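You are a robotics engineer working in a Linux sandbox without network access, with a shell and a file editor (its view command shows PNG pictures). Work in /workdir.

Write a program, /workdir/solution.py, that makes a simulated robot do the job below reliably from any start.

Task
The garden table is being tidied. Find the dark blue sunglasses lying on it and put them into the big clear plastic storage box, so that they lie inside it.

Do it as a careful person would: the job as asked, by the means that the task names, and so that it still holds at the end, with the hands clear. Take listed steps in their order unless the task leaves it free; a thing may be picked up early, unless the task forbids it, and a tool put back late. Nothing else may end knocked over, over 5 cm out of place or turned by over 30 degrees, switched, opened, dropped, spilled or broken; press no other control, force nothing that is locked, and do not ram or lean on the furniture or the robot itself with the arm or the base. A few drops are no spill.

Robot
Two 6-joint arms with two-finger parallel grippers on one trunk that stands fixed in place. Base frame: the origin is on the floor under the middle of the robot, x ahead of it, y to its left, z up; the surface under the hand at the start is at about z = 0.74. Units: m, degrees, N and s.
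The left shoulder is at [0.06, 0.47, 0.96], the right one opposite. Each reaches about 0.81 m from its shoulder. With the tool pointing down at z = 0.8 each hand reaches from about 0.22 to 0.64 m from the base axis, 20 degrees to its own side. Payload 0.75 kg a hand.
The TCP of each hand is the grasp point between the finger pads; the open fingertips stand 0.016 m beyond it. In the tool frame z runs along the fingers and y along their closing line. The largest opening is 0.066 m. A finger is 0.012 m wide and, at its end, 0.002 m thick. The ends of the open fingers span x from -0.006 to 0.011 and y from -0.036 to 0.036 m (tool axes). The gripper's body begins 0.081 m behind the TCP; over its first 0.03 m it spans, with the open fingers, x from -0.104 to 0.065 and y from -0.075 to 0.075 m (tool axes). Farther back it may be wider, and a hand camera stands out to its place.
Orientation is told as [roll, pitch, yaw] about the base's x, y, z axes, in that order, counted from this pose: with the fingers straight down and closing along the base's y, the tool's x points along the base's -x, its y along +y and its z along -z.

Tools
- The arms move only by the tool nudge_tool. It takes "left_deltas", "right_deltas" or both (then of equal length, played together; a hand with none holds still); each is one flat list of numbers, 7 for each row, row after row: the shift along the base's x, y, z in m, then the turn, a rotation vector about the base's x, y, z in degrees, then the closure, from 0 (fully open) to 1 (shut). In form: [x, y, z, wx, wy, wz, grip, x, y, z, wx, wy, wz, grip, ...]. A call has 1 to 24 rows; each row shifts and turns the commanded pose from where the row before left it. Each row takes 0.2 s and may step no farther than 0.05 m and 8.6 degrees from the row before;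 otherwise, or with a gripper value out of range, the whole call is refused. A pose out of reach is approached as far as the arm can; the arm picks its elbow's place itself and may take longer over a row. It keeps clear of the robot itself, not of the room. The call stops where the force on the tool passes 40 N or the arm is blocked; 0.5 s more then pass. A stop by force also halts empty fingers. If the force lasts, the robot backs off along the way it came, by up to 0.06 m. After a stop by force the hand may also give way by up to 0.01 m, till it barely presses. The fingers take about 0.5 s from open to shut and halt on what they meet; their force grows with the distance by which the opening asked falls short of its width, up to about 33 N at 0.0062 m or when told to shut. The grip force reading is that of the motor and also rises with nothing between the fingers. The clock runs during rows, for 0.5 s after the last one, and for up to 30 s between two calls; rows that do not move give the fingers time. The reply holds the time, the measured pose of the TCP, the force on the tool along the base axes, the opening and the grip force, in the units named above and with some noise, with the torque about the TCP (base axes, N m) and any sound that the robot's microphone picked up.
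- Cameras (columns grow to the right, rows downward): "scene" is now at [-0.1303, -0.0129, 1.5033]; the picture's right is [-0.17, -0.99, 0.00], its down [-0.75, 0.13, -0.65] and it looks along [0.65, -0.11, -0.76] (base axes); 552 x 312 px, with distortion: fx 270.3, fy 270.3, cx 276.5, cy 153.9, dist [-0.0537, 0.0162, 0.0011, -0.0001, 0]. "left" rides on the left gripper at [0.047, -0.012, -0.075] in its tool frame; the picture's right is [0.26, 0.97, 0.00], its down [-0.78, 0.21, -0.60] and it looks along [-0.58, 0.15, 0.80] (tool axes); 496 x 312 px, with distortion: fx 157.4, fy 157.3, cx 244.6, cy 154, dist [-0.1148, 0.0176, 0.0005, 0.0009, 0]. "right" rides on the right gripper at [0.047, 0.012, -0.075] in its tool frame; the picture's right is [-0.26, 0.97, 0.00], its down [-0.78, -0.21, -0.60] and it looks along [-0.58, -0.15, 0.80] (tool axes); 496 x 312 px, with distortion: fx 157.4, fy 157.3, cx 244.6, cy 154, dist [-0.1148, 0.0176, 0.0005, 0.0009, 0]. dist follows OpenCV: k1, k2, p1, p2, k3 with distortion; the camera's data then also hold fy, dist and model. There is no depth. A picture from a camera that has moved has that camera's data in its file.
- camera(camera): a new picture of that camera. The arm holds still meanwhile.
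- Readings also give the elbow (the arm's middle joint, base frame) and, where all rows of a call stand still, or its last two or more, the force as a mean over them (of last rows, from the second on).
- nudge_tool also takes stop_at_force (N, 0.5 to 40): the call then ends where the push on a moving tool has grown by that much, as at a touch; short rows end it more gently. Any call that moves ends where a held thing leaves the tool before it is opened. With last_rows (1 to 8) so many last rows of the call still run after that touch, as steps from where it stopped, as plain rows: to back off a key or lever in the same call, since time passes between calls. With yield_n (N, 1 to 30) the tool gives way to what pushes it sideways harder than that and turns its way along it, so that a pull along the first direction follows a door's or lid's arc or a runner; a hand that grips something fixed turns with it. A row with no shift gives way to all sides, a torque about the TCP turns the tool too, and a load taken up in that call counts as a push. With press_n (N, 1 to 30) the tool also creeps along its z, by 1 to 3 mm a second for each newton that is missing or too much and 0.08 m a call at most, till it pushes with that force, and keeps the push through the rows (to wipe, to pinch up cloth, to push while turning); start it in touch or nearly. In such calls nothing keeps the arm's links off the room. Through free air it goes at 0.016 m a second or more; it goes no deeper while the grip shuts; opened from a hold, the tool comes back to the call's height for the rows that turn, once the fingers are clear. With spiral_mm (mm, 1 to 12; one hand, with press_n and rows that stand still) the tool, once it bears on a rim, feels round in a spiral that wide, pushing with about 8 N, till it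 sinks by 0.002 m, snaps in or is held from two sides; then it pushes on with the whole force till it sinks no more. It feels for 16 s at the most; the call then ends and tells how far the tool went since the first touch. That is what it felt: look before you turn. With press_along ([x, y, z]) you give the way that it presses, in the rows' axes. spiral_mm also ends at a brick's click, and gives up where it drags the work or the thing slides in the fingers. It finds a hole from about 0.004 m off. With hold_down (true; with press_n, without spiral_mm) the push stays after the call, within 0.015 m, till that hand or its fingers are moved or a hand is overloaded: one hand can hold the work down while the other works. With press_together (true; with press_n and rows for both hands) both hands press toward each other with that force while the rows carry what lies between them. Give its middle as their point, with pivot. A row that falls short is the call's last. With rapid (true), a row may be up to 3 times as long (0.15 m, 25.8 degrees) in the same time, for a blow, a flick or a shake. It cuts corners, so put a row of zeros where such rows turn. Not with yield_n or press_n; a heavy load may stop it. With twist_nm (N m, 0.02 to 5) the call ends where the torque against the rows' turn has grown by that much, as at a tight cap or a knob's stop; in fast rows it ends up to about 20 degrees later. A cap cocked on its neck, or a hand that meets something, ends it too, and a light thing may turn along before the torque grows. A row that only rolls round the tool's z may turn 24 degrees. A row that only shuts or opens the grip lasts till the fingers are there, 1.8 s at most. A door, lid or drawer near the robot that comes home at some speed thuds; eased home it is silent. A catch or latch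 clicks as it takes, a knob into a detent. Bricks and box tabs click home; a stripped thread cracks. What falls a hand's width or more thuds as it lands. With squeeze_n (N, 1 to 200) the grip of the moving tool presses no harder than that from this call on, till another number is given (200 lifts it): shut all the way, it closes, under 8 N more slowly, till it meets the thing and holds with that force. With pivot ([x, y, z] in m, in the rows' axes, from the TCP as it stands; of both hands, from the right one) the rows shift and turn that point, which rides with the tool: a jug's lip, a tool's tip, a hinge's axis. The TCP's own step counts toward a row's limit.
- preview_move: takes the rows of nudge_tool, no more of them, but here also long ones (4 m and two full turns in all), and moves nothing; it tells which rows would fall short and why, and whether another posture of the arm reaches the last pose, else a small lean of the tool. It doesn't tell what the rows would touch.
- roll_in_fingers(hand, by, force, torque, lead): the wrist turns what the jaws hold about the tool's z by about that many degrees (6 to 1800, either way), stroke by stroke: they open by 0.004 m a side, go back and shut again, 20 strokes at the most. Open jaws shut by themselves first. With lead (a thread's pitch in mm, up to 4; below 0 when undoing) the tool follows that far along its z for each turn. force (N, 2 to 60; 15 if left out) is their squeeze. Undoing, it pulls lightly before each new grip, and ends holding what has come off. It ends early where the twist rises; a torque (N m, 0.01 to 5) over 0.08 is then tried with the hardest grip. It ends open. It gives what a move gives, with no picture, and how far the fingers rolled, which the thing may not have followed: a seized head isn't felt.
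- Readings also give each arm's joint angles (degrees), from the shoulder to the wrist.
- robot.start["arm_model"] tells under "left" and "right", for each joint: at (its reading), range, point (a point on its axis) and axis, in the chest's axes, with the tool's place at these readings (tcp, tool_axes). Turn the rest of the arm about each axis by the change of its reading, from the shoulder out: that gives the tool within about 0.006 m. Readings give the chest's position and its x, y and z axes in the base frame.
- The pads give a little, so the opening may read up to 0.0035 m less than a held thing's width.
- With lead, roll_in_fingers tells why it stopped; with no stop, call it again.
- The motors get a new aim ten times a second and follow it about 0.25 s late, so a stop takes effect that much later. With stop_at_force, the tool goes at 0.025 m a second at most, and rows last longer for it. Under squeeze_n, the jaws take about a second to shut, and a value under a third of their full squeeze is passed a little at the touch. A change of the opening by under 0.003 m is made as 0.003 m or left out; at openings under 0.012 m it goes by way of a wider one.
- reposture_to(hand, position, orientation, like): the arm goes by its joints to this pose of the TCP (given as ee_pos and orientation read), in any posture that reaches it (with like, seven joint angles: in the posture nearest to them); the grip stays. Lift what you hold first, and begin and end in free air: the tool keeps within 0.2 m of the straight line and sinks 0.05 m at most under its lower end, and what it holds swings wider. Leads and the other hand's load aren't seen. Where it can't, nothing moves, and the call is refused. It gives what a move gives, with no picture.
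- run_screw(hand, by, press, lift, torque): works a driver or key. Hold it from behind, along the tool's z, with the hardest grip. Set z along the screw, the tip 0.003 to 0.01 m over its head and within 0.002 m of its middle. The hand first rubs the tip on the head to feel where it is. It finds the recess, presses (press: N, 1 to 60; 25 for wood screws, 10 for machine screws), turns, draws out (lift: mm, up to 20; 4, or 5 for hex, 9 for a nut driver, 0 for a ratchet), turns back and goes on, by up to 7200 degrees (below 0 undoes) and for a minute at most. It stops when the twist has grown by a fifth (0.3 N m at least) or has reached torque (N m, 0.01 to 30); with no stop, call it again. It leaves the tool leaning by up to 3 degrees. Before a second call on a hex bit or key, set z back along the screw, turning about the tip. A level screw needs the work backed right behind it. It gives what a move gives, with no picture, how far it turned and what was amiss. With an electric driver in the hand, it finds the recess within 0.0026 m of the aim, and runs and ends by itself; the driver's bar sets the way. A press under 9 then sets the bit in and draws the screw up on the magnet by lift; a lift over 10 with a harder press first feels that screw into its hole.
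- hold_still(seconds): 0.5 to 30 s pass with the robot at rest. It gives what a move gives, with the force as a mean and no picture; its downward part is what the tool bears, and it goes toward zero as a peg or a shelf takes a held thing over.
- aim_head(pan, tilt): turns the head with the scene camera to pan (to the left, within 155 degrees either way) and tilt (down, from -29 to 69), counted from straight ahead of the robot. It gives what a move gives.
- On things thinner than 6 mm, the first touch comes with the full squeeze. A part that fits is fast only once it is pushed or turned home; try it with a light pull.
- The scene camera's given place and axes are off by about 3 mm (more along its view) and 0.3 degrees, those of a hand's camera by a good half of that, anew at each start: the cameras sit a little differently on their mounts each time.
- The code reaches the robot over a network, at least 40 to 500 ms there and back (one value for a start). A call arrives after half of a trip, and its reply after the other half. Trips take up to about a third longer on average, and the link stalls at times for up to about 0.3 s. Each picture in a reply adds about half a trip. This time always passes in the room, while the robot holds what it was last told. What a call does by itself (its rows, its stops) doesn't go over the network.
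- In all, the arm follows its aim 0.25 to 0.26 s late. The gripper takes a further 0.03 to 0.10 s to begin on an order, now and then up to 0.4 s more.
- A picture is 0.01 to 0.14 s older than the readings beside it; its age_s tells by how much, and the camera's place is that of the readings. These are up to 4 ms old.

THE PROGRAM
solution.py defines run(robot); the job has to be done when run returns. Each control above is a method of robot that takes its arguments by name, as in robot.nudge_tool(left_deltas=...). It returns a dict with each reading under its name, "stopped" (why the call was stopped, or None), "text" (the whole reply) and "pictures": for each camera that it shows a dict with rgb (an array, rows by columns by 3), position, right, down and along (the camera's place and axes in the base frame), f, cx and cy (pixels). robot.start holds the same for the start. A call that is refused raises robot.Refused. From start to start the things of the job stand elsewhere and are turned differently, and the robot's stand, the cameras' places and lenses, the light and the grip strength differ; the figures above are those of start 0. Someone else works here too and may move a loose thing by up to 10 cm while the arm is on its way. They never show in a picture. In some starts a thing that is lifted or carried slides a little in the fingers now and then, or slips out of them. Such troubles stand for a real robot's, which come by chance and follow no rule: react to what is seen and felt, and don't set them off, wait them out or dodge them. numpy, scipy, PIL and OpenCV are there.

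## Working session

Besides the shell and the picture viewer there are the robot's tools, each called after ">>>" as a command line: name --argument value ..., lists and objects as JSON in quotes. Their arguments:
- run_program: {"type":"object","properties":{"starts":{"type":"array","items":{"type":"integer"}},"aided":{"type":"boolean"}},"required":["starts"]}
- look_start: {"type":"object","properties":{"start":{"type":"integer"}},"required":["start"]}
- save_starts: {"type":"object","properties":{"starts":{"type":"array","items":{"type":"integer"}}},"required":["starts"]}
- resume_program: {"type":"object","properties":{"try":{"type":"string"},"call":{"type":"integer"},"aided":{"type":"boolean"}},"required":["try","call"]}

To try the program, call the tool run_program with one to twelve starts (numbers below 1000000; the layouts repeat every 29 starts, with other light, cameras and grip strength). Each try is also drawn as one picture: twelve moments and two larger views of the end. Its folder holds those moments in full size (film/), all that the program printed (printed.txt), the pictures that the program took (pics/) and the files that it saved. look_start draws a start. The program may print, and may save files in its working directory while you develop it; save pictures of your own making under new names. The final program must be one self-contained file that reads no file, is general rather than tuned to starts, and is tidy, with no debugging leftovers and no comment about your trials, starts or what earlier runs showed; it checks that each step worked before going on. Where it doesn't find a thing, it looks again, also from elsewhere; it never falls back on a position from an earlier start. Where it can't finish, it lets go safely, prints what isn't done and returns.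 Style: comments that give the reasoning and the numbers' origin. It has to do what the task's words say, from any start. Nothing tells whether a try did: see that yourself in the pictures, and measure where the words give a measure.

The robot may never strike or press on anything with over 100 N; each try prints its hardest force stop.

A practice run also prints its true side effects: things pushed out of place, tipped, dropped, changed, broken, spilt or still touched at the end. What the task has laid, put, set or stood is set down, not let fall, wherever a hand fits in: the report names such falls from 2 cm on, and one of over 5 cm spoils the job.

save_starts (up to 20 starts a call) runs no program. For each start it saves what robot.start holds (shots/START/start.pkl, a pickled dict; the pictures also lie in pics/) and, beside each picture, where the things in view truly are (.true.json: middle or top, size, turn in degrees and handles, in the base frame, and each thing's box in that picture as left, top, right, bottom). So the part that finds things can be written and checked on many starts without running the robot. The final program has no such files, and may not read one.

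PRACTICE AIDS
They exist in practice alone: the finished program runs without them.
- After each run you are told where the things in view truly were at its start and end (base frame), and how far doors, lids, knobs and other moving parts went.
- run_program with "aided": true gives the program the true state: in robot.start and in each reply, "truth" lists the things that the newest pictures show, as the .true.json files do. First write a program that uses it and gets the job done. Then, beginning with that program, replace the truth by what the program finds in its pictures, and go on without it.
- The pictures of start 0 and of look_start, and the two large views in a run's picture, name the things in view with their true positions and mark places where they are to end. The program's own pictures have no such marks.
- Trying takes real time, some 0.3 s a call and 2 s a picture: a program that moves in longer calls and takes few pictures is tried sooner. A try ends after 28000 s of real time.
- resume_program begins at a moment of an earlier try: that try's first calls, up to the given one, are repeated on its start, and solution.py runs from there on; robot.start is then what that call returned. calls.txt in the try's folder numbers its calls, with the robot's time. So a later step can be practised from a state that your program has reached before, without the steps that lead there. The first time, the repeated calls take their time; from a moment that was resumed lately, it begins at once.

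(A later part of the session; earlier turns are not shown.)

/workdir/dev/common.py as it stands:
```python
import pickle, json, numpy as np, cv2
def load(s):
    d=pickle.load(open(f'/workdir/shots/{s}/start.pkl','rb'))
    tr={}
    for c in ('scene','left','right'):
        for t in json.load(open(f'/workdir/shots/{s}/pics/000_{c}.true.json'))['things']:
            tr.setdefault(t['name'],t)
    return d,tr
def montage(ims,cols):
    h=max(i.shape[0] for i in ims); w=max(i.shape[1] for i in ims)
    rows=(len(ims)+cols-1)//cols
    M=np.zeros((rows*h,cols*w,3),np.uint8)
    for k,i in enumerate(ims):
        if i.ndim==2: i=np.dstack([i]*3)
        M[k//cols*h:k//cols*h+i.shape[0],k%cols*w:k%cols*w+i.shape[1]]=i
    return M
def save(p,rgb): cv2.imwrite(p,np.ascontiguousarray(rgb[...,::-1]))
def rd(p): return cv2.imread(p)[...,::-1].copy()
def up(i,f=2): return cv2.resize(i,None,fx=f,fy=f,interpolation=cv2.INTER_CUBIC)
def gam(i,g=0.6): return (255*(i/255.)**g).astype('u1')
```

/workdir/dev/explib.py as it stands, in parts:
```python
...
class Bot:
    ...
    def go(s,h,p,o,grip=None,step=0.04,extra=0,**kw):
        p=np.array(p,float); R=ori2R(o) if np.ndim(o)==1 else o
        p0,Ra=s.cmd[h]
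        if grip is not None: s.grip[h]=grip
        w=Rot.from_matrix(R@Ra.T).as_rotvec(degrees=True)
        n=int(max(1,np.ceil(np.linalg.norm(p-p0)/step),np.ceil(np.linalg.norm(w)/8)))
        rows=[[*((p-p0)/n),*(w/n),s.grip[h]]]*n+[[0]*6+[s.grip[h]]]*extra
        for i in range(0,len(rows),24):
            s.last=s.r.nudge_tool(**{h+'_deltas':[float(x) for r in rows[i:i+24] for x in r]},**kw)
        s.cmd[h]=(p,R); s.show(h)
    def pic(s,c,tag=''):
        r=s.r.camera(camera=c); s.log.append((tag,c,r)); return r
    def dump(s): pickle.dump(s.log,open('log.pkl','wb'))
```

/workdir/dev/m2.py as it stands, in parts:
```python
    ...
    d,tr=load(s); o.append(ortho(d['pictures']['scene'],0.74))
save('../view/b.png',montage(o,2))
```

View /workdir/view/a.png

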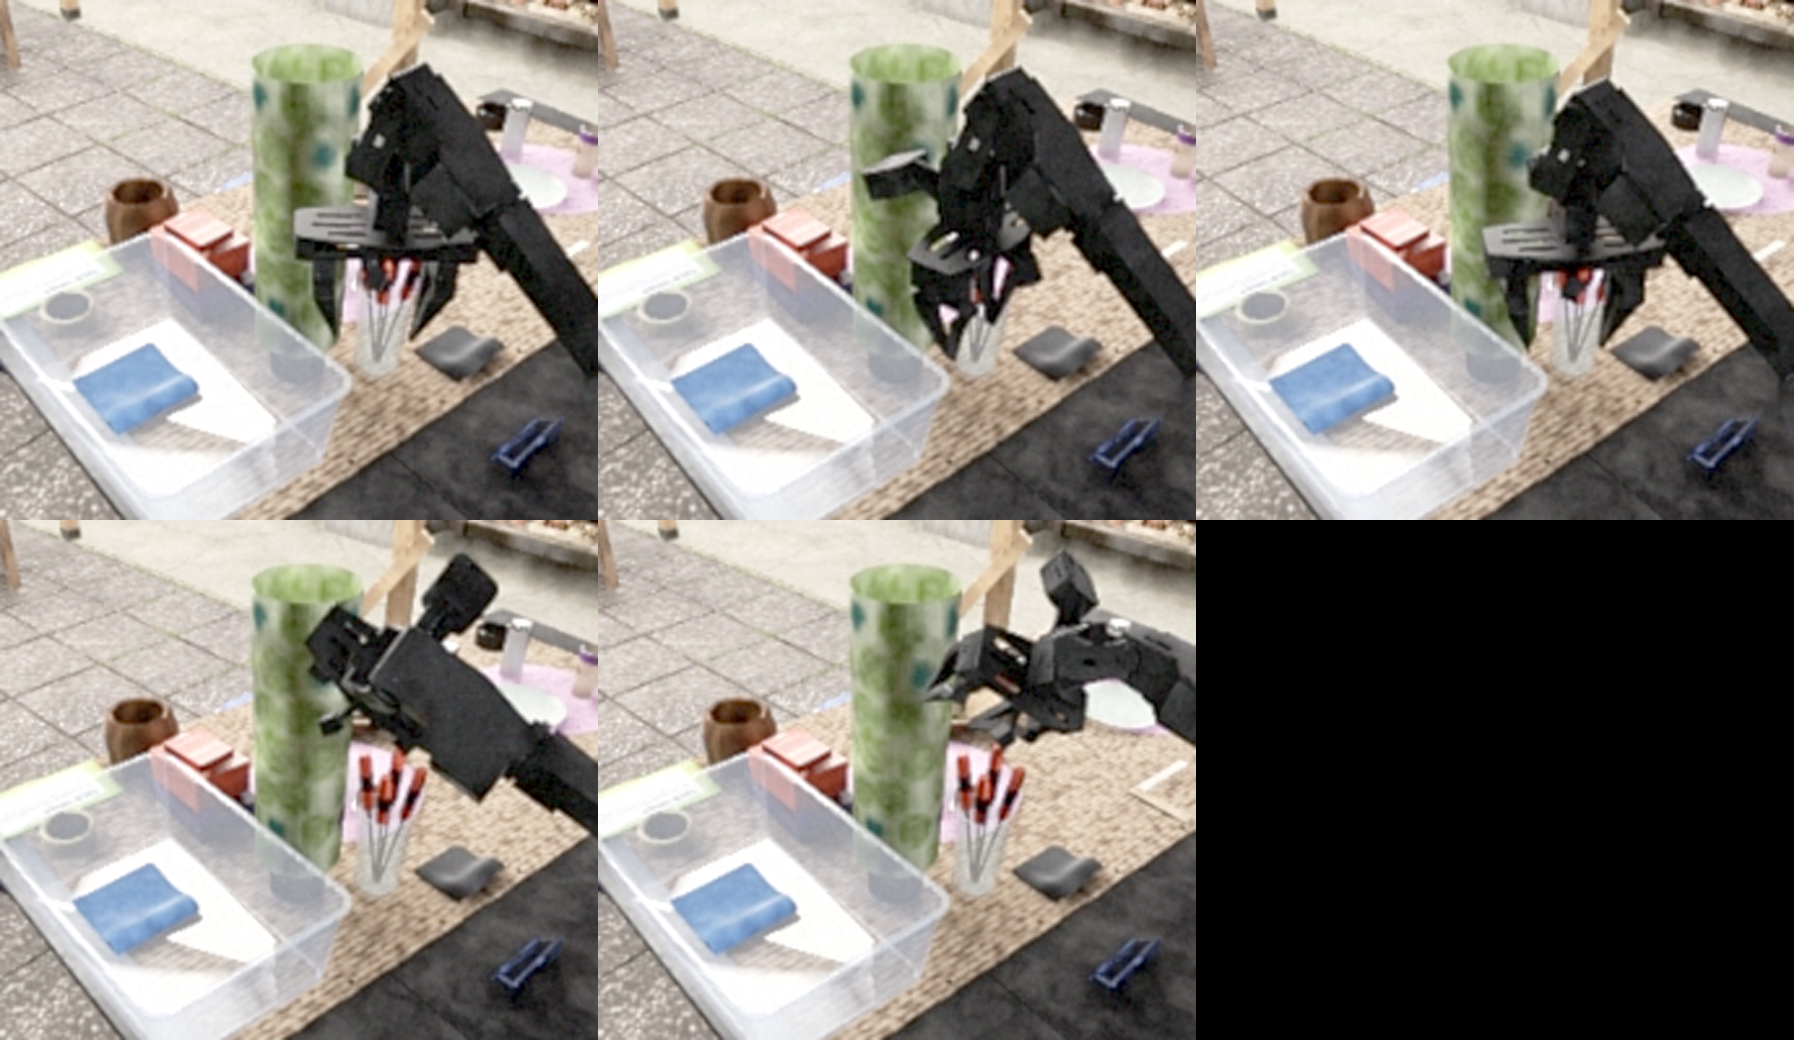

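View /workdir/view/b.png

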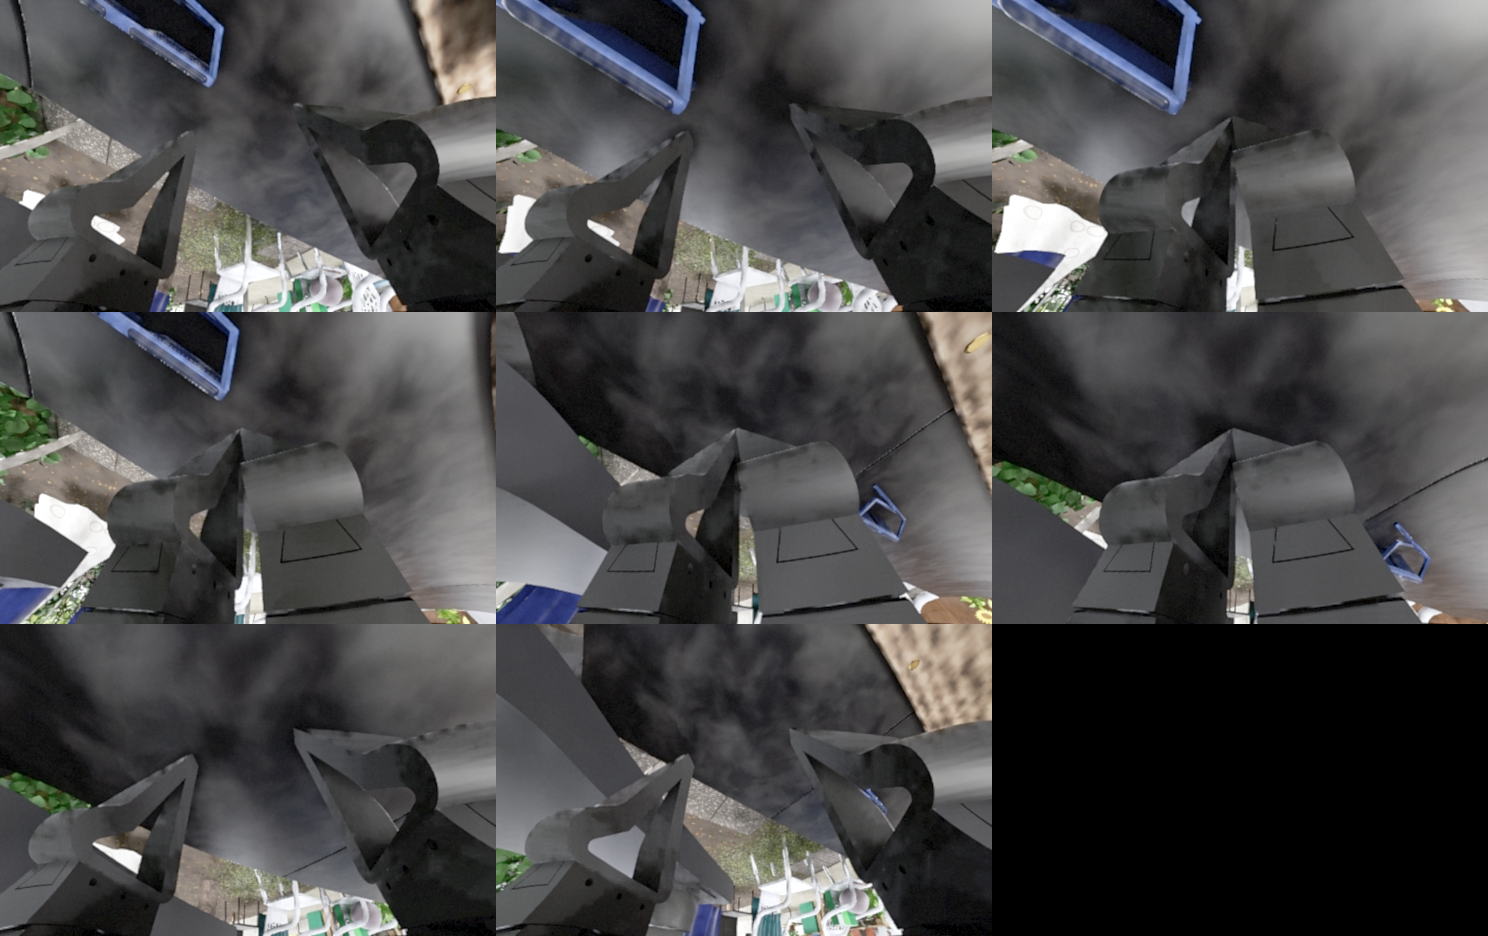

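```bash
cd /workdir; python3 -c "
import pickle
L=pickle.load(open('runs/004_start0/log.pkl','rb'))
for tag,c,r in L:
    if tag=='read': print('   ',r['time'],r['stopped'],[k for k in r if not k.startswith(('left_','right_','chest'))], r['text'].split('head pan')[1][20:]); continue
    print(c,[(t['centre'],t['yaw']) for t in r['truth'] if t['name']=='sunglasses'], r['pictures'][c]['position'])
"; cat runs/004_start0/calls.txt | tr '\n' ';'
```

```text
scene [([0.546, -0.362, 0.76], -45.0)] [-1.2570e-01  1.0000e-04  1.5091e+00]
    6.5 None ['stopped', 'text', 'time', 'right hand out of reach, approached as far as the arm can', "right joints allow a turn about the tool's z of", 'head pan, tilt', 'truth', 'pictures'] 
scene [([0.546, -0.362, 0.76], -45.0)] [-1.2570e-01  1.0000e-04  1.5091e+00]
    9.3 None ['stopped', 'text', 'time', 'right hand out of reach, approached as far as the arm can', "right joints allow a turn about the tool's z of", 'head pan, tilt', 'truth', 'pictures'] 
scene [([0.546, -0.362, 0.76], -45.0)] [-1.2570e-01  1.0000e-04  1.5091e+00]
    12.0 None ['stopped', 'text', 'time', "right joints allow a turn about the tool's z of", 'head pan, tilt', 'truth', 'pictures'] 
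scene [([0.546, -0.362, 0.76], -45.0)] [-1.2570e-01  1.0000e-04  1.5091e+00]
    15.3 None ['stopped', 'text', 'time', "right joints allow a turn about the tool's z of", 'head pan, tilt', 'truth', 'pictures'] 
scene [([0.546, -0.362, 0.76], -45.0)] [-1.2570e-01  1.0000e-04  1.5091e+00]
    17.7 None ['stopped', 'text', 'time', "right joints allow a turn about the tool's z of", 'head pan, tilt', 'truth', 'pictures'] 
right [([0.502, -0.311, 0.76], -47.0)] [ 0.5561 -0.349   0.8848]
right [([0.502, -0.311, 0.76], -47.0)] [ 0.5566 -0.3491  0.8342]
right [([0.502, -0.311, 0.76], -47.0)] [ 0.5566 -0.3491  0.8342]
right [([0.502, -0.311, 0.76], -47.0)] [ 0.5503 -0.3494  0.8673]
right [([0.502, -0.311, 0.76], -47.0)] [ 0.3429 -0.0709  0.8855]
right [([0.502, -0.311, 0.76], -47.0)] [ 0.3455 -0.0676  0.8286]
right [([0.502, -0.311, 0.76], -47.0)] [ 0.3442 -0.0681  0.8301]
right [([0.502, -0.311, 0.76], -47.0)] [ 0.3452 -0.0671  0.9328]
scene [([0.502, -0.311, 0.76], -47.0)] [-1.2570e-01  1.0000e-04  1.5091e+00]
1 2.7 s nudge_tool;2 4.1 s aim_head;3 6.5 s nudge_tool;4 6.8 s camera;5 9.3 s nudge_tool;6 9.6 s camera;7 12.0 s nudge_tool;8 12.3 s camera;9 15.3 s nudge_tool;10 15.6 s camera;11 17.7 s nudge_tool;12 18.0 s camera;13 21.2 s nudge_tool;14 24.5 s nudge_tool;15 26.3 s nudge_tool;16 26.6 s camera;17 28.8 s nudge_tool;18 29.0 s camera;19 34.2 s nudge_tool;20 34.4 s camera;21 36.2 s nudge_tool;22 36.5 s camera;23 40.4 s nudge_tool;24 40.7 s camera;25 42.0 s nudge_tool;26 44.4 s nudge_tool;27 44.6 s camera;28 45.8 s nudge_tool;29 47.2 s nudge_tool;30 47.5 s camera;31 49.6 s nudge_tool;32 49.9 s camera;33 51.4 s nudge_tool;34 51.7 s preview_move;35 52.0 s preview_move;36 52.3 s preview_move;37 52.5 s preview_move;38 52.8 s camera;
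```

```bash
cd /workdir; cat dev/explib.py | sed 's/; s.show(h)$//' > solution.py; cat >> solution.py <<'E'
def run(robot):
    b=Bot(robot)
    b.go('left',[0.28,0.47,1.1],[0,0,0])
    b.go('right',[0.28,-0.5,1.1],[0,0,0])
    robot.aim_head(pan=0,tilt=47)
    b.pic('scene'); b.pic('scene')
    robot.aim_head(pan=-20,tilt=52)
    b.pic('scene')
    b.dump()
E
```

```text
(no output)
```

>>> run_program --starts '[1,2,3,4,5,6,7,8,9,10,11,12]' --aided true

```text
start 1: the program ran to its end; ended at 8 s after 7 calls; force stops 0; side effects: none; picture: runs/005_start1/film.png
truly, at the start (base frame, m): sunglasses middle [0.425, -0.126, 0.76], turned 151.0 degrees; clear storage box middle [0.68, 0.23, 0.821], turned 129.0 degrees
truly, at the end (base frame, m): sunglasses middle [0.425, -0.126, 0.76], turned 151.0 degrees; clear storage box middle [0.68, 0.23, 0.821], turned 129.0 degrees

start 2: the program ran to its end; ended at 9 s after 7 calls; force stops 0; side effects: none; picture: runs/005_start2/film.png
truly, at the start (base frame, m): sunglasses middle [0.463, -0.214, 0.76], turned 90.0 degrees; clear storage box middle [0.609, 0.159, 0.821], turned 129.0 degrees; screwdriver middle [0.704, -0.158, 0.867], turned 135.0 degrees; screwdriver middle [0.714, -0.187, 0.867], turned 138.0 degrees; rechargeable table lamp middle [0.721, -0.038, 0.983], turned 135.0 degrees
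truly, at the end (base frame, m): sunglasses middle [0.463, -0.214, 0.76], turned 90.0 degrees; clear storage box middle [0.609, 0.159, 0.821], turned 129.0 degrees

start 3: the program ran to its end; ended at 9 s after 7 calls; force stops 0; side effects: none; picture: runs/005_start3/film.png
truly, at the start (base frame, m): sunglasses middle [0.509, -0.425, 0.76], turned 155.0 degrees; clear storage box middle [0.609, 0.159, 0.821], turned 129.0 degrees; screwdriver middle [0.704, -0.158, 0.867], turned 135.0 degrees; screwdriver middle [0.714, -0.187, 0.867], turned 138.0 degrees; rechargeable table lamp middle [0.721, -0.038, 0.983], turned 135.0 degrees; screwdriver middle [0.736, -0.145, 0.867], turned 137.0 degrees; screwdriver middle [0.745, -0.175, 0.867], turned 134.0 degrees
truly, at the end (base frame, m): sunglasses middle [0.509, -0.425, 0.76], turned 155.0 degrees; clear storage box middle [0.609, 0.159, 0.821], turned 129.0 degrees

start 4: the program ran to its end; ended at 10 s after 7 calls; force stops 0; side effects: none; picture: runs/005_start4/film.png
truly, at the start (base frame, m): sunglasses middle [0.433, -0.35, 0.76], turned -103.0 degrees; clear storage box middle [0.609, 0.159, 0.821], turned 129.0 degrees; screwdriver middle [0.704, -0.158, 0.867], turned 135.0 degrees; screwdriver middle [0.714, -0.187, 0.867], turned 138.0 degrees; screwdriver middle [0.736, -0.145, 0.867], turned 137.0 degrees; rechargeable table lamp middle [0.721, -0.038, 0.983], turned 135.0 degrees; screwdriver middle [0.745, -0.175, 0.867], turned 134.0 degrees
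truly, at the end (base frame, m): sunglasses middle [0.433, -0.35, 0.76], turned -103.0 degrees; clear storage box middle [0.609, 0.159, 0.821], turned 129.0 degrees

start 5: the program ran to its end; ended at 9 s after 7 calls; force stops 0; side effects: none; picture: runs/005_start5/film.png
truly, at the start (base frame, m): sunglasses middle [0.467, -0.198, 0.76], turned 45.0 degrees; clear storage box middle [0.609, 0.159, 0.821], turned 129.0 degrees
truly, at the end (base frame, m): sunglasses middle [0.467, -0.198, 0.76], turned 45.0 degrees; clear storage box middle [0.609, 0.159, 0.821], turned 129.0 degrees

start 6: the program ran to its end; ended at 10 s after 7 calls; force stops 0; side effects: none; picture: runs/005_start6/film.png
truly, at the start (base frame, m): sunglasses middle [0.532, -0.187, 0.76], turned 160.0 degrees; clear storage box middle [0.68, 0.23, 0.821], turned 129.0 degrees
truly, at the end (base frame, m): sunglasses middle [0.532, -0.187, 0.76], turned 160.0 degrees; clear storage box middle [0.68, 0.23, 0.821], turned 129.0 degrees

start 7: the program ran to its end; ended at 9 s after 7 calls; force stops 0; side effects: none; picture: runs/005_start7/film.png
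truly, at the start (base frame, m): sunglasses middle [0.566, -0.287, 0.76], turned -22.0 degrees; clear storage box middle [0.609, 0.159, 0.821], turned 129.0 degrees
truly, at the end (base frame, m): sunglasses middle [0.566, -0.287, 0.76], turned -22.0 degrees; clear storage box middle [0.609, 0.159, 0.821], turned 129.0 degrees

start 8: the program ran to its end; ended at 8 s after 7 calls; force stops 0; side effects: none; picture: runs/005_start8/film.png
truly, at the start (base frame, m): sunglasses middle [0.422, -0.055, 0.76], turned -1.0 degrees; clear storage box middle [0.644, 0.194, 0.821], turned 129.0 degrees
truly, at the end (base frame, m): sunglasses middle [0.422, -0.055, 0.76], turned -1.0 degrees; clear storage box middle [0.644, 0.194, 0.821], turned 129.0 degrees

start 9: the program ran to its end; ended at 8 s after 7 calls; force stops 0; side effects: none; picture: runs/005_start9/film.png
truly, at the start (base frame, m): sunglasses middle [0.343, -0.256, 0.76], turned 79.0 degrees; clear storage box middle [0.609, 0.159, 0.821], turned 129.0 degrees; screwdriver middle [0.704, -0.158, 0.867], turned 135.0 degrees; screwdriver middle [0.714, -0.187, 0.867], turned 138.0 degrees; rechargeable table lamp middle [0.721, -0.038, 0.983], turned 135.0 degrees
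truly, at the end (base frame, m): sunglasses middle [0.343, -0.256, 0.76], turned 79.0 degrees; clear storage box middle [0.609, 0.159, 0.821], turned 129.0 degrees

start 10: the program ran to its end; ended at 9 s after 7 calls; force stops 0; side effects: none; picture: runs/005_start10/film.png
truly, at the start (base frame, m): sunglasses middle [0.436, -0.288, 0.76], turned 57.0 degrees; clear storage box middle [0.644, 0.194, 0.821], turned 129.0 degrees
truly, at the end (base frame, m): sunglasses middle [0.436, -0.288, 0.76], turned 57.0 degrees; clear storage box middle [0.644, 0.194, 0.821], turned 129.0 degrees

start 11: the program ran to its end; ended at 11 s after 7 calls; force stops 0; side effects: none; picture: runs/005_start11/film.png
truly, at the start (base frame, m): sunglasses middle [0.407, -0.096, 0.76], turned -30.0 degrees; clear storage box middle [0.644, 0.194, 0.821], turned 129.0 degrees
truly, at the end (base frame, m): sunglasses middle [0.407, -0.096, 0.76], turned -30.0 degrees; clear storage box middle [0.644, 0.194, 0.821], turned 129.0 degrees

start 12: the program ran to its end; ended at 9 s after 7 calls; force stops 0; side effects: none; picture: runs/005_start12/film.png
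truly, at the start (base frame, m): sunglasses middle [0.519, -0.348, 0.76], turned 45.0 degrees; clear storage box middle [0.609, 0.159, 0.821], turned 129.0 degrees; screwdriver middle [0.704, -0.158, 0.867], turned 135.0 degrees; screwdriver middle [0.714, -0.187, 0.867], turned 138.0 degrees; rechargeable table lamp middle [0.721, -0.038, 0.983], turned 135.0 degrees; screwdriver middle [0.736, -0.145, 0.867], turned 137.0 degrees; screwdriver middle [0.745, -0.175, 0.867], turned 134.0 degrees
truly, at the end (base frame, m): sunglasses middle [0.519, -0.348, 0.76], turned 45.0 degrees; clear storage box middle [0.609, 0.159, 0.821], turned 129.0 degrees
```

>>> run_program --starts '[13,14,15,16,17,18,19,29,37,44,47,60]' --aided true

```text
start 13: the program ran to its end; ended at 8 s after 7 calls; force stops 0; side effects: none; picture: runs/006_start13/film.png
truly, at the start (base frame, m): sunglasses middle [0.581, -0.317, 0.76], turned 106.0 degrees; clear storage box middle [0.609, 0.159, 0.821], turned 129.0 degrees
truly, at the end (base frame, m): sunglasses middle [0.581, -0.317, 0.76], turned 106.0 degrees; clear storage box middle [0.609, 0.159, 0.821], turned 129.0 degrees

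start 14: the program ran to its end; ended at 10 s after 7 calls; force stops 0; side effects: none; picture: runs/006_start14/film.png
truly, at the start (base frame, m): sunglasses middle [0.461, -0.201, 0.76], turned 131.0 degrees; clear storage box middle [0.609, 0.159, 0.821], turned 129.0 degrees
truly, at the end (base frame, m): sunglasses middle [0.461, -0.201, 0.76], turned 131.0 degrees; clear storage box middle [0.609, 0.159, 0.821], turned 129.0 degrees

start 15: the program ran to its end; ended at 8 s after 7 calls; force stops 0; side effects: none; picture: runs/006_start15/film.png
truly, at the start (base frame, m): sunglasses middle [0.537, -0.362, 0.76], turned 136.0 degrees; clear storage box middle [0.609, 0.159, 0.821], turned 129.0 degrees; screwdriver middle [0.704, -0.158, 0.867], turned 135.0 degrees; screwdriver middle [0.714, -0.187, 0.867], turned 138.0 degrees; screwdriver middle [0.736, -0.145, 0.867], turned 137.0 degrees; screwdriver middle [0.745, -0.175, 0.867], turned 134.0 degrees; rechargeable table lamp middle [0.721, -0.038, 0.983], turned 135.0 degrees; tall glass middle [0.725, -0.166, 0.821], turned 135.0 degrees
truly, at the end (base frame, m): sunglasses middle [0.537, -0.362, 0.76], turned 136.0 degrees; clear storage box middle [0.609, 0.159, 0.821], turned 129.0 degrees

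start 16: the program ran to its end; ended at 10 s after 7 calls; force stops 0; side effects: none; picture: runs/006_start16/film.png
truly, at the start (base frame, m): sunglasses middle [0.45, -0.205, 0.76], turned -56.0 degrees; clear storage box middle [0.644, 0.194, 0.821], turned 129.0 degrees; screwdriver middle [0.739, -0.123, 0.867], turned 135.0 degrees
truly, at the end (base frame, m): sunglasses middle [0.45, -0.205, 0.76], turned -56.0 degrees; clear storage box middle [0.644, 0.194, 0.821], turned 129.0 degrees

start 17: the program ran to its end; ended at 8 s after 7 calls; force stops 0; side effects: none; picture: runs/006_start17/film.png
truly, at the start (base frame, m): sunglasses middle [0.402, -0.258, 0.76], turned 162.0 degrees; clear storage box middle [0.609, 0.159, 0.821], turned 129.0 degrees; screwdriver middle [0.704, -0.158, 0.867], turned 135.0 degrees; screwdriver middle [0.714, -0.187, 0.867], turned 138.0 degrees; rechargeable table lamp middle [0.721, -0.038, 0.983], turned 135.0 degrees
truly, at the end (base frame, m): sunglasses middle [0.402, -0.258, 0.76], turned 162.0 degrees; clear storage box middle [0.609, 0.159, 0.821], turned 129.0 degrees

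start 18: the program ran to its end; ended at 8 s after 7 calls; force stops 0; side effects: none; picture: runs/006_start18/film.png
truly, at the start (base frame, m): sunglasses middle [0.439, -0.217, 0.76], turned 99.0 degrees; clear storage box middle [0.609, 0.159, 0.821], turned 129.0 degrees; screwdriver middle [0.704, -0.158, 0.867], turned 135.0 degrees; screwdriver middle [0.714, -0.187, 0.867], turned 138.0 degrees; rechargeable table lamp middle [0.721, -0.038, 0.983], turned 135.0 degrees
truly, at the end (base frame, m): sunglasses middle [0.439, -0.217, 0.76], turned 99.0 degrees; clear storage box middle [0.609, 0.159, 0.821], turned 129.0 degrees

start 19: the program ran to its end; ended at 10 s after 7 calls; force stops 0; side effects: none; picture: runs/006_start19/film.png
truly, at the start (base frame, m): sunglasses middle [0.593, -0.345, 0.76], turned 143.0 degrees; clear storage box middle [0.609, 0.159, 0.821], turned 129.0 degrees; screwdriver middle [0.704, -0.158, 0.867], turned 135.0 degrees
truly, at the end (base frame, m): sunglasses middle [0.593, -0.345, 0.76], turned 143.0 degrees; clear storage box middle [0.609, 0.159, 0.821], turned 129.0 degrees

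start 29: the program ran to its end; ended at 9 s after 7 calls; force stops 0; side effects: none; picture: runs/006_start29/film.png
truly, at the start (base frame, m): sunglasses middle [0.546, -0.362, 0.76], turned -45.0 degrees; clear storage box middle [0.609, 0.159, 0.821], turned 129.0 degrees; screwdriver middle [0.704, -0.158, 0.867], turned 135.0 degrees; screwdriver middle [0.714, -0.187, 0.867], turned 138.0 degrees; rechargeable table lamp middle [0.721, -0.038, 0.983], turned 135.0 degrees
truly, at the end (base frame, m): sunglasses middle [0.546, -0.362, 0.76], turned -45.0 degrees; clear storage box middle [0.609, 0.159, 0.821], turned 129.0 degrees

start 37: the program ran to its end; ended at 8 s after 7 calls; force stops 0; side effects: none; picture: runs/006_start37/film.png
truly, at the start (base frame, m): sunglasses middle [0.422, -0.055, 0.76], turned -1.0 degrees; clear storage box middle [0.644, 0.194, 0.821], turned 129.0 degrees
truly, at the end (base frame, m): sunglasses middle [0.422, -0.055, 0.76], turned -1.0 degrees; clear storage box middle [0.644, 0.194, 0.821], turned 129.0 degrees

start 44: the program ran to its end; ended at 8 s after 7 calls; force stops 0; side effects: none; picture: runs/006_start44/film.png
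truly, at the start (base frame, m): sunglasses middle [0.537, -0.362, 0.76], turned 136.0 degrees; clear storage box middle [0.609, 0.159, 0.821], turned 129.0 degrees; screwdriver middle [0.704, -0.158, 0.867], turned 135.0 degrees
truly, at the end (base frame, m): sunglasses middle [0.537, -0.362, 0.76], turned 136.0 degrees; clear storage box middle [0.609, 0.159, 0.821], turned 129.0 degrees

start 47: the program ran to its end; ended at 8 s after 7 calls; force stops 0; side effects: none; picture: runs/006_start47/film.png
truly, at the start (base frame, m): sunglasses middle [0.439, -0.217, 0.76], turned 99.0 degrees; clear storage box middle [0.609, 0.159, 0.821], turned 129.0 degrees; screwdriver middle [0.704, -0.158, 0.867], turned 135.0 degrees; rechargeable table lamp middle [0.721, -0.038, 0.983], turned 135.0 degrees; screwdriver middle [0.714, -0.187, 0.867], turned 138.0 degrees
truly, at the end (base frame, m): sunglasses middle [0.439, -0.217, 0.76], turned 99.0 degrees; clear storage box middle [0.609, 0.159, 0.821], turned 129.0 degrees

start 60: the program ran to its end; ended at 11 s after 7 calls; force stops 0; side effects: none; picture: runs/006_start60/film.png
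truly, at the start (base frame, m): sunglasses middle [0.463, -0.214, 0.76], turned 90.0 degrees; clear storage box middle [0.609, 0.159, 0.821], turned 129.0 degrees; screwdriver middle [0.704, -0.158, 0.867], turned 135.0 degrees; screwdriver middle [0.714, -0.187, 0.867], turned 138.0 degrees; rechargeable table lamp middle [0.721, -0.038, 0.983], turned 135.0 degrees
truly, at the end (base frame, m): sunglasses middle [0.463, -0.214, 0.76], turned 90.0 degrees; clear storage box middle [0.609, 0.159, 0.821], turned 129.0 degrees
```

```bash
cd /workdir/dev; cat >> common.py <<'E'
import glob,re
def scenes():
    out=[]
    for d in sorted(glob.glob('/workdir/runs/00[56]_start*'),key=lambda s:int(s.split('start')[-1])):
        for k,(tag,c,r) in enumerate(pickle.load(open(d+'/log.pkl','rb'))):
            out.append((int(d.split('start')[-1]),k,r['pictures'][c],{t['name']:t for t in r['truth']}))
    return out
def project(p,P):
    P=np.asarray(P,float)-p['position']
    a=P@p['along']; u=P@p['right']/a; v=P@p['down']/a
    k1,k2,p1,p2,k3=p['dist']; r2=u*u+v*v; g=1+k1*r2+k2*r2*r2
    U=(u*g+2*p1*u*v+p2*(r2+2*u*u))*p['f']+p['cx']; V=(v*g+p1*(r2+2*v*v)+2*p2*u*v)*p['fy']+p['cy']
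    U=np.where(a<0.01,-99,U)
    return np.stack([U,V],-1)
def ortho(p,z,x0=0.15,x1=1.1,y0=-0.7,y1=0.6,res=0.003,img=None):
    xs=np.arange(x1,x0,-res); ys=np.arange(y1,y0,-res)
    X,Y=np.meshgrid(xs,ys,indexing='ij')
    uv=project(p,np.stack([X,Y,np.full_like(X,z)],-1)).astype('f4')
    return cv2.remap(p['rgb'] if img is None else img,uv[...,0],uv[...,1],cv2.INTER_LINEAR)
E
python3 -c "
from common import *
S=scenes()
ims=[]
for s,k,p,tr in S:
    if k==0:
        im=p['rgb'][20:300,130:480].copy(); cv2.putText(im,str(s),(5,20),0,0.7,(255,255,0),2); ims.append(im)
save('../view/a.png',montage(ims,6))
a=S[0][2]['rgb'].astype(float);b=S[1][2]['rgb'].astype(float)
for i in range(0,len(S),3):
    a=S[i][2]['rgb'].astype(float);b=S[i+1][2]['rgb'].astype(float); m=a.mean(2)<50
    print(S[i][0],((a-b)[m].std(0)/1.414).round(1),a[m].mean(0).round(), S[i][2]['dist'][:2], end=' | ')
"
```

```text
1 [2.3 2.3 2.3] [31. 27. 24.] [-0.0537  0.0162] | 2 [1.3 1.3 1.3] [30. 29. 28.] [-0.0537  0.0162] | 3 [1.4 1.4 1.4] [34. 32. 32.] [-0.0537  0.0162] | 4 [2.6 2.6 2.6] [31. 29. 30.] [-0.0537  0.0162] | 5 [1.5 1.5 1.5] [38. 32. 29.] [-0.0537  0.0162] | 6 [1.5 1.5 1.5] [29. 31. 33.] [-0.0537  0.0162] | 7 [2.4 2.3 2.3] [35. 33. 27.] [-0.0537  0.0162] | 8 [2.3 2.3 2.3] [32. 31. 29.] [-0.0537  0.0162] | 9 [1.4 1.4 1.4] [24. 22. 21.] [-0.0537  0.0162] | 10 [2.1 2.1 2.1] [31. 27. 24.] [-0.0537  0.0162] | 11 [2.7 2.7 2.7] [33. 32. 30.] [-0.0537  0.0162] | 12 [1.8 1.8 1.8] [33. 31. 29.] [-0.0537  0.0162] | 13 [2.2 2.1 2.1] [35. 32. 28.] [-0.0537  0.0162] | 14 [1. 1. 1.] [29. 28. 26.] [-0.0537  0.0162] | 15 [1.2 1.2 1.2] [30. 29. 27.] [-0.0537  0.0162] | 16 [1.2 1.2 1.2] [27. 26. 24.] [-0.0537  0.0162] | 17 [1.4 1.4 1.4] [35. 33. 30.] [-0.0537  0.0162] | 18 [1.9 1.9 1.9] [28. 26. 24.] [-0.0537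  0.0162] | 19 [2.4 2.4 2.4] [33. 32. 31.] [-0.0537  0.0162] | 29 [1.9 1.8 1.8] [38. 32. 27.] [-0.0537  0.0162] | 37 [2.1 2.  2. ] [28. 27. 24.] [-0.0537  0.0162] | 44 [1.2 1.2 1.2] [31. 31. 32.] [-0.0537  0.0162] | 47 [2.3 2.3 2.2] [31. 28. 25.] [-0.0537  0.0162] | 60 [1.3 1.3 1.3] [27. 26. 21.] [-0.0537  0.0162] | 
```

View /workdir/view/a.png

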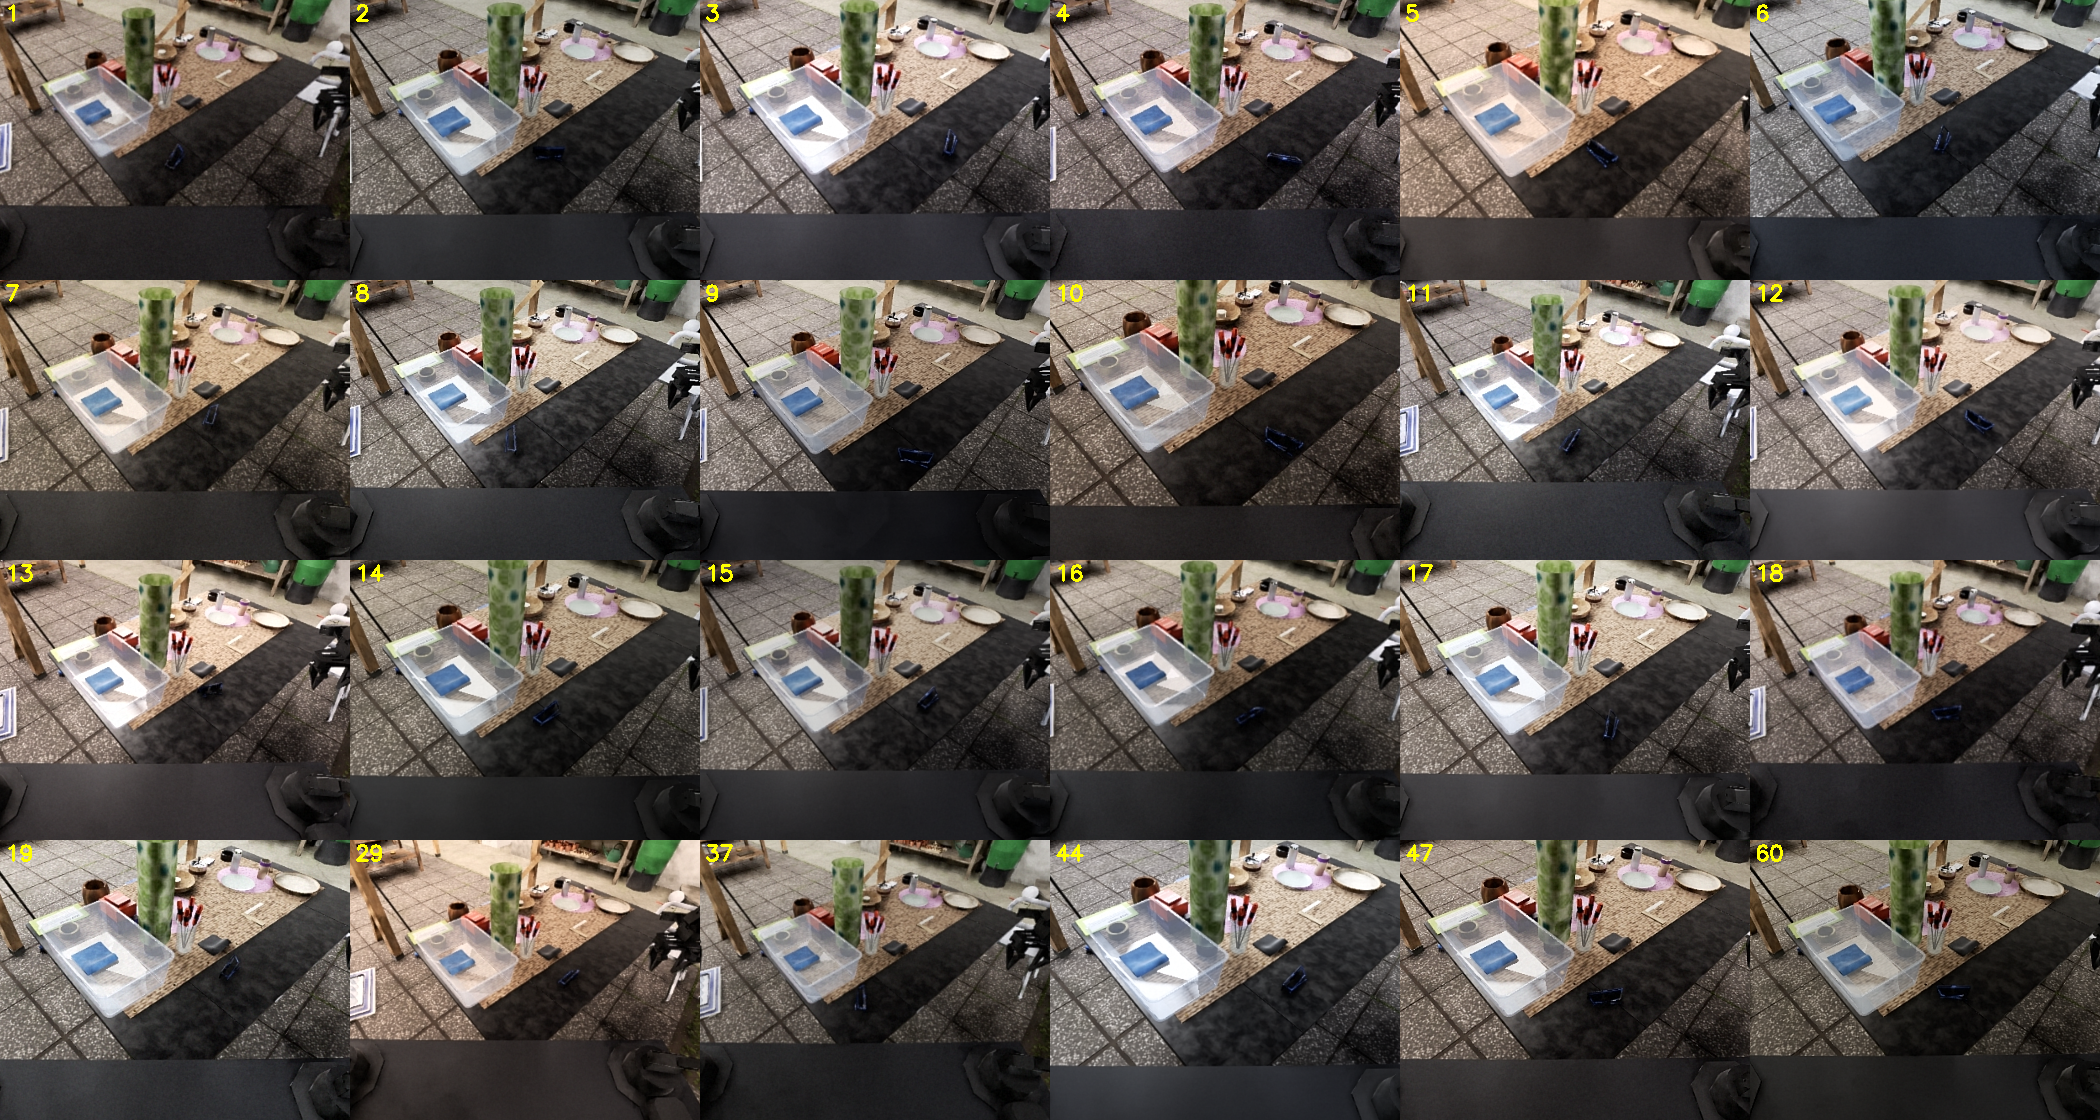

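```bash
cd /workdir/dev; cat > m3.py <<'E'
from common import *
S=scenes()
ims=[]
for s,k,p,tr in S:
    if k: continue
    rgb=p['rgb'].astype('f4')
    g=cv2.GaussianBlur(rgb,(0,0),0.7)
    mx=np.maximum(g[...,0],g[...,1])
    bl=(g[...,2]-mx)/(mx+15)
    c=project(p,tr['sunglasses']['centre']).round().astype(int)
    crop=lambda im: im[c[1]-25:c[1]+25,c[0]-30:c[0]+30]
    a=up(gam(crop(p['rgb']),0.5),4); b=cv2.resize(np.clip(crop(bl)*400+80,0,255).astype('u1'),None,fx=4,fy=4,interpolation=0)
    cv2.putText(a,str(s),(5,20),0,0.7,(255,255,0),2)
    if s in (1,2,5,6,9,13,14,16,18,29,37,60): ims+= [a,b]
save('../view/a.png',montage(ims,8))
def rr(ha,hb,r,n=8):
    P=[]
    for sa,sb,t0 in ((1,1,0),(-1,1,90),(-1,-1,180),(1,-1,270)):
        t=np.radians(t0+np.linspace(0,90,n)); P.append(np.c_[sa*(ha-r)+r*np.cos(t),sb*(hb-r)+r*np.sin(t)])
    return np.vstack(P)
ims=[]
for s,k,p,tr in S:
    if k or s not in (10,44): continue
    b=tr['clear storage box']; t=np.radians(b['yaw']-90); R=np.array([[np.cos(t),-np.sin(t)],[np.sin(t),np.cos(t)]])
    c=project(p,b['centre']).round().astype(int); o=c-(100,85)
    im=up(p['rgb'][o[1]:o[1]+170,o[0]:o[0]+190],5).copy()
    for ha,hb,r,z,col in ((.23,.15,.03,.896,(255,0,0)),(.205,.125,.025,.746,(0,200,0))):
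        q=rr(ha,hb,r)@R.T+b['centre'][:2]
        uv=(project(p,np.c_[q,np.full(len(q),z)])-o+0.5)*5-0.5
        for u in uv: cv2.circle(im,tuple(u.round().astype(int)),2,col,-1)
    ims.append(im)
save('../view/b.png',montage(ims,2))
E
python3 m3.py
```

```text
(no output)
```

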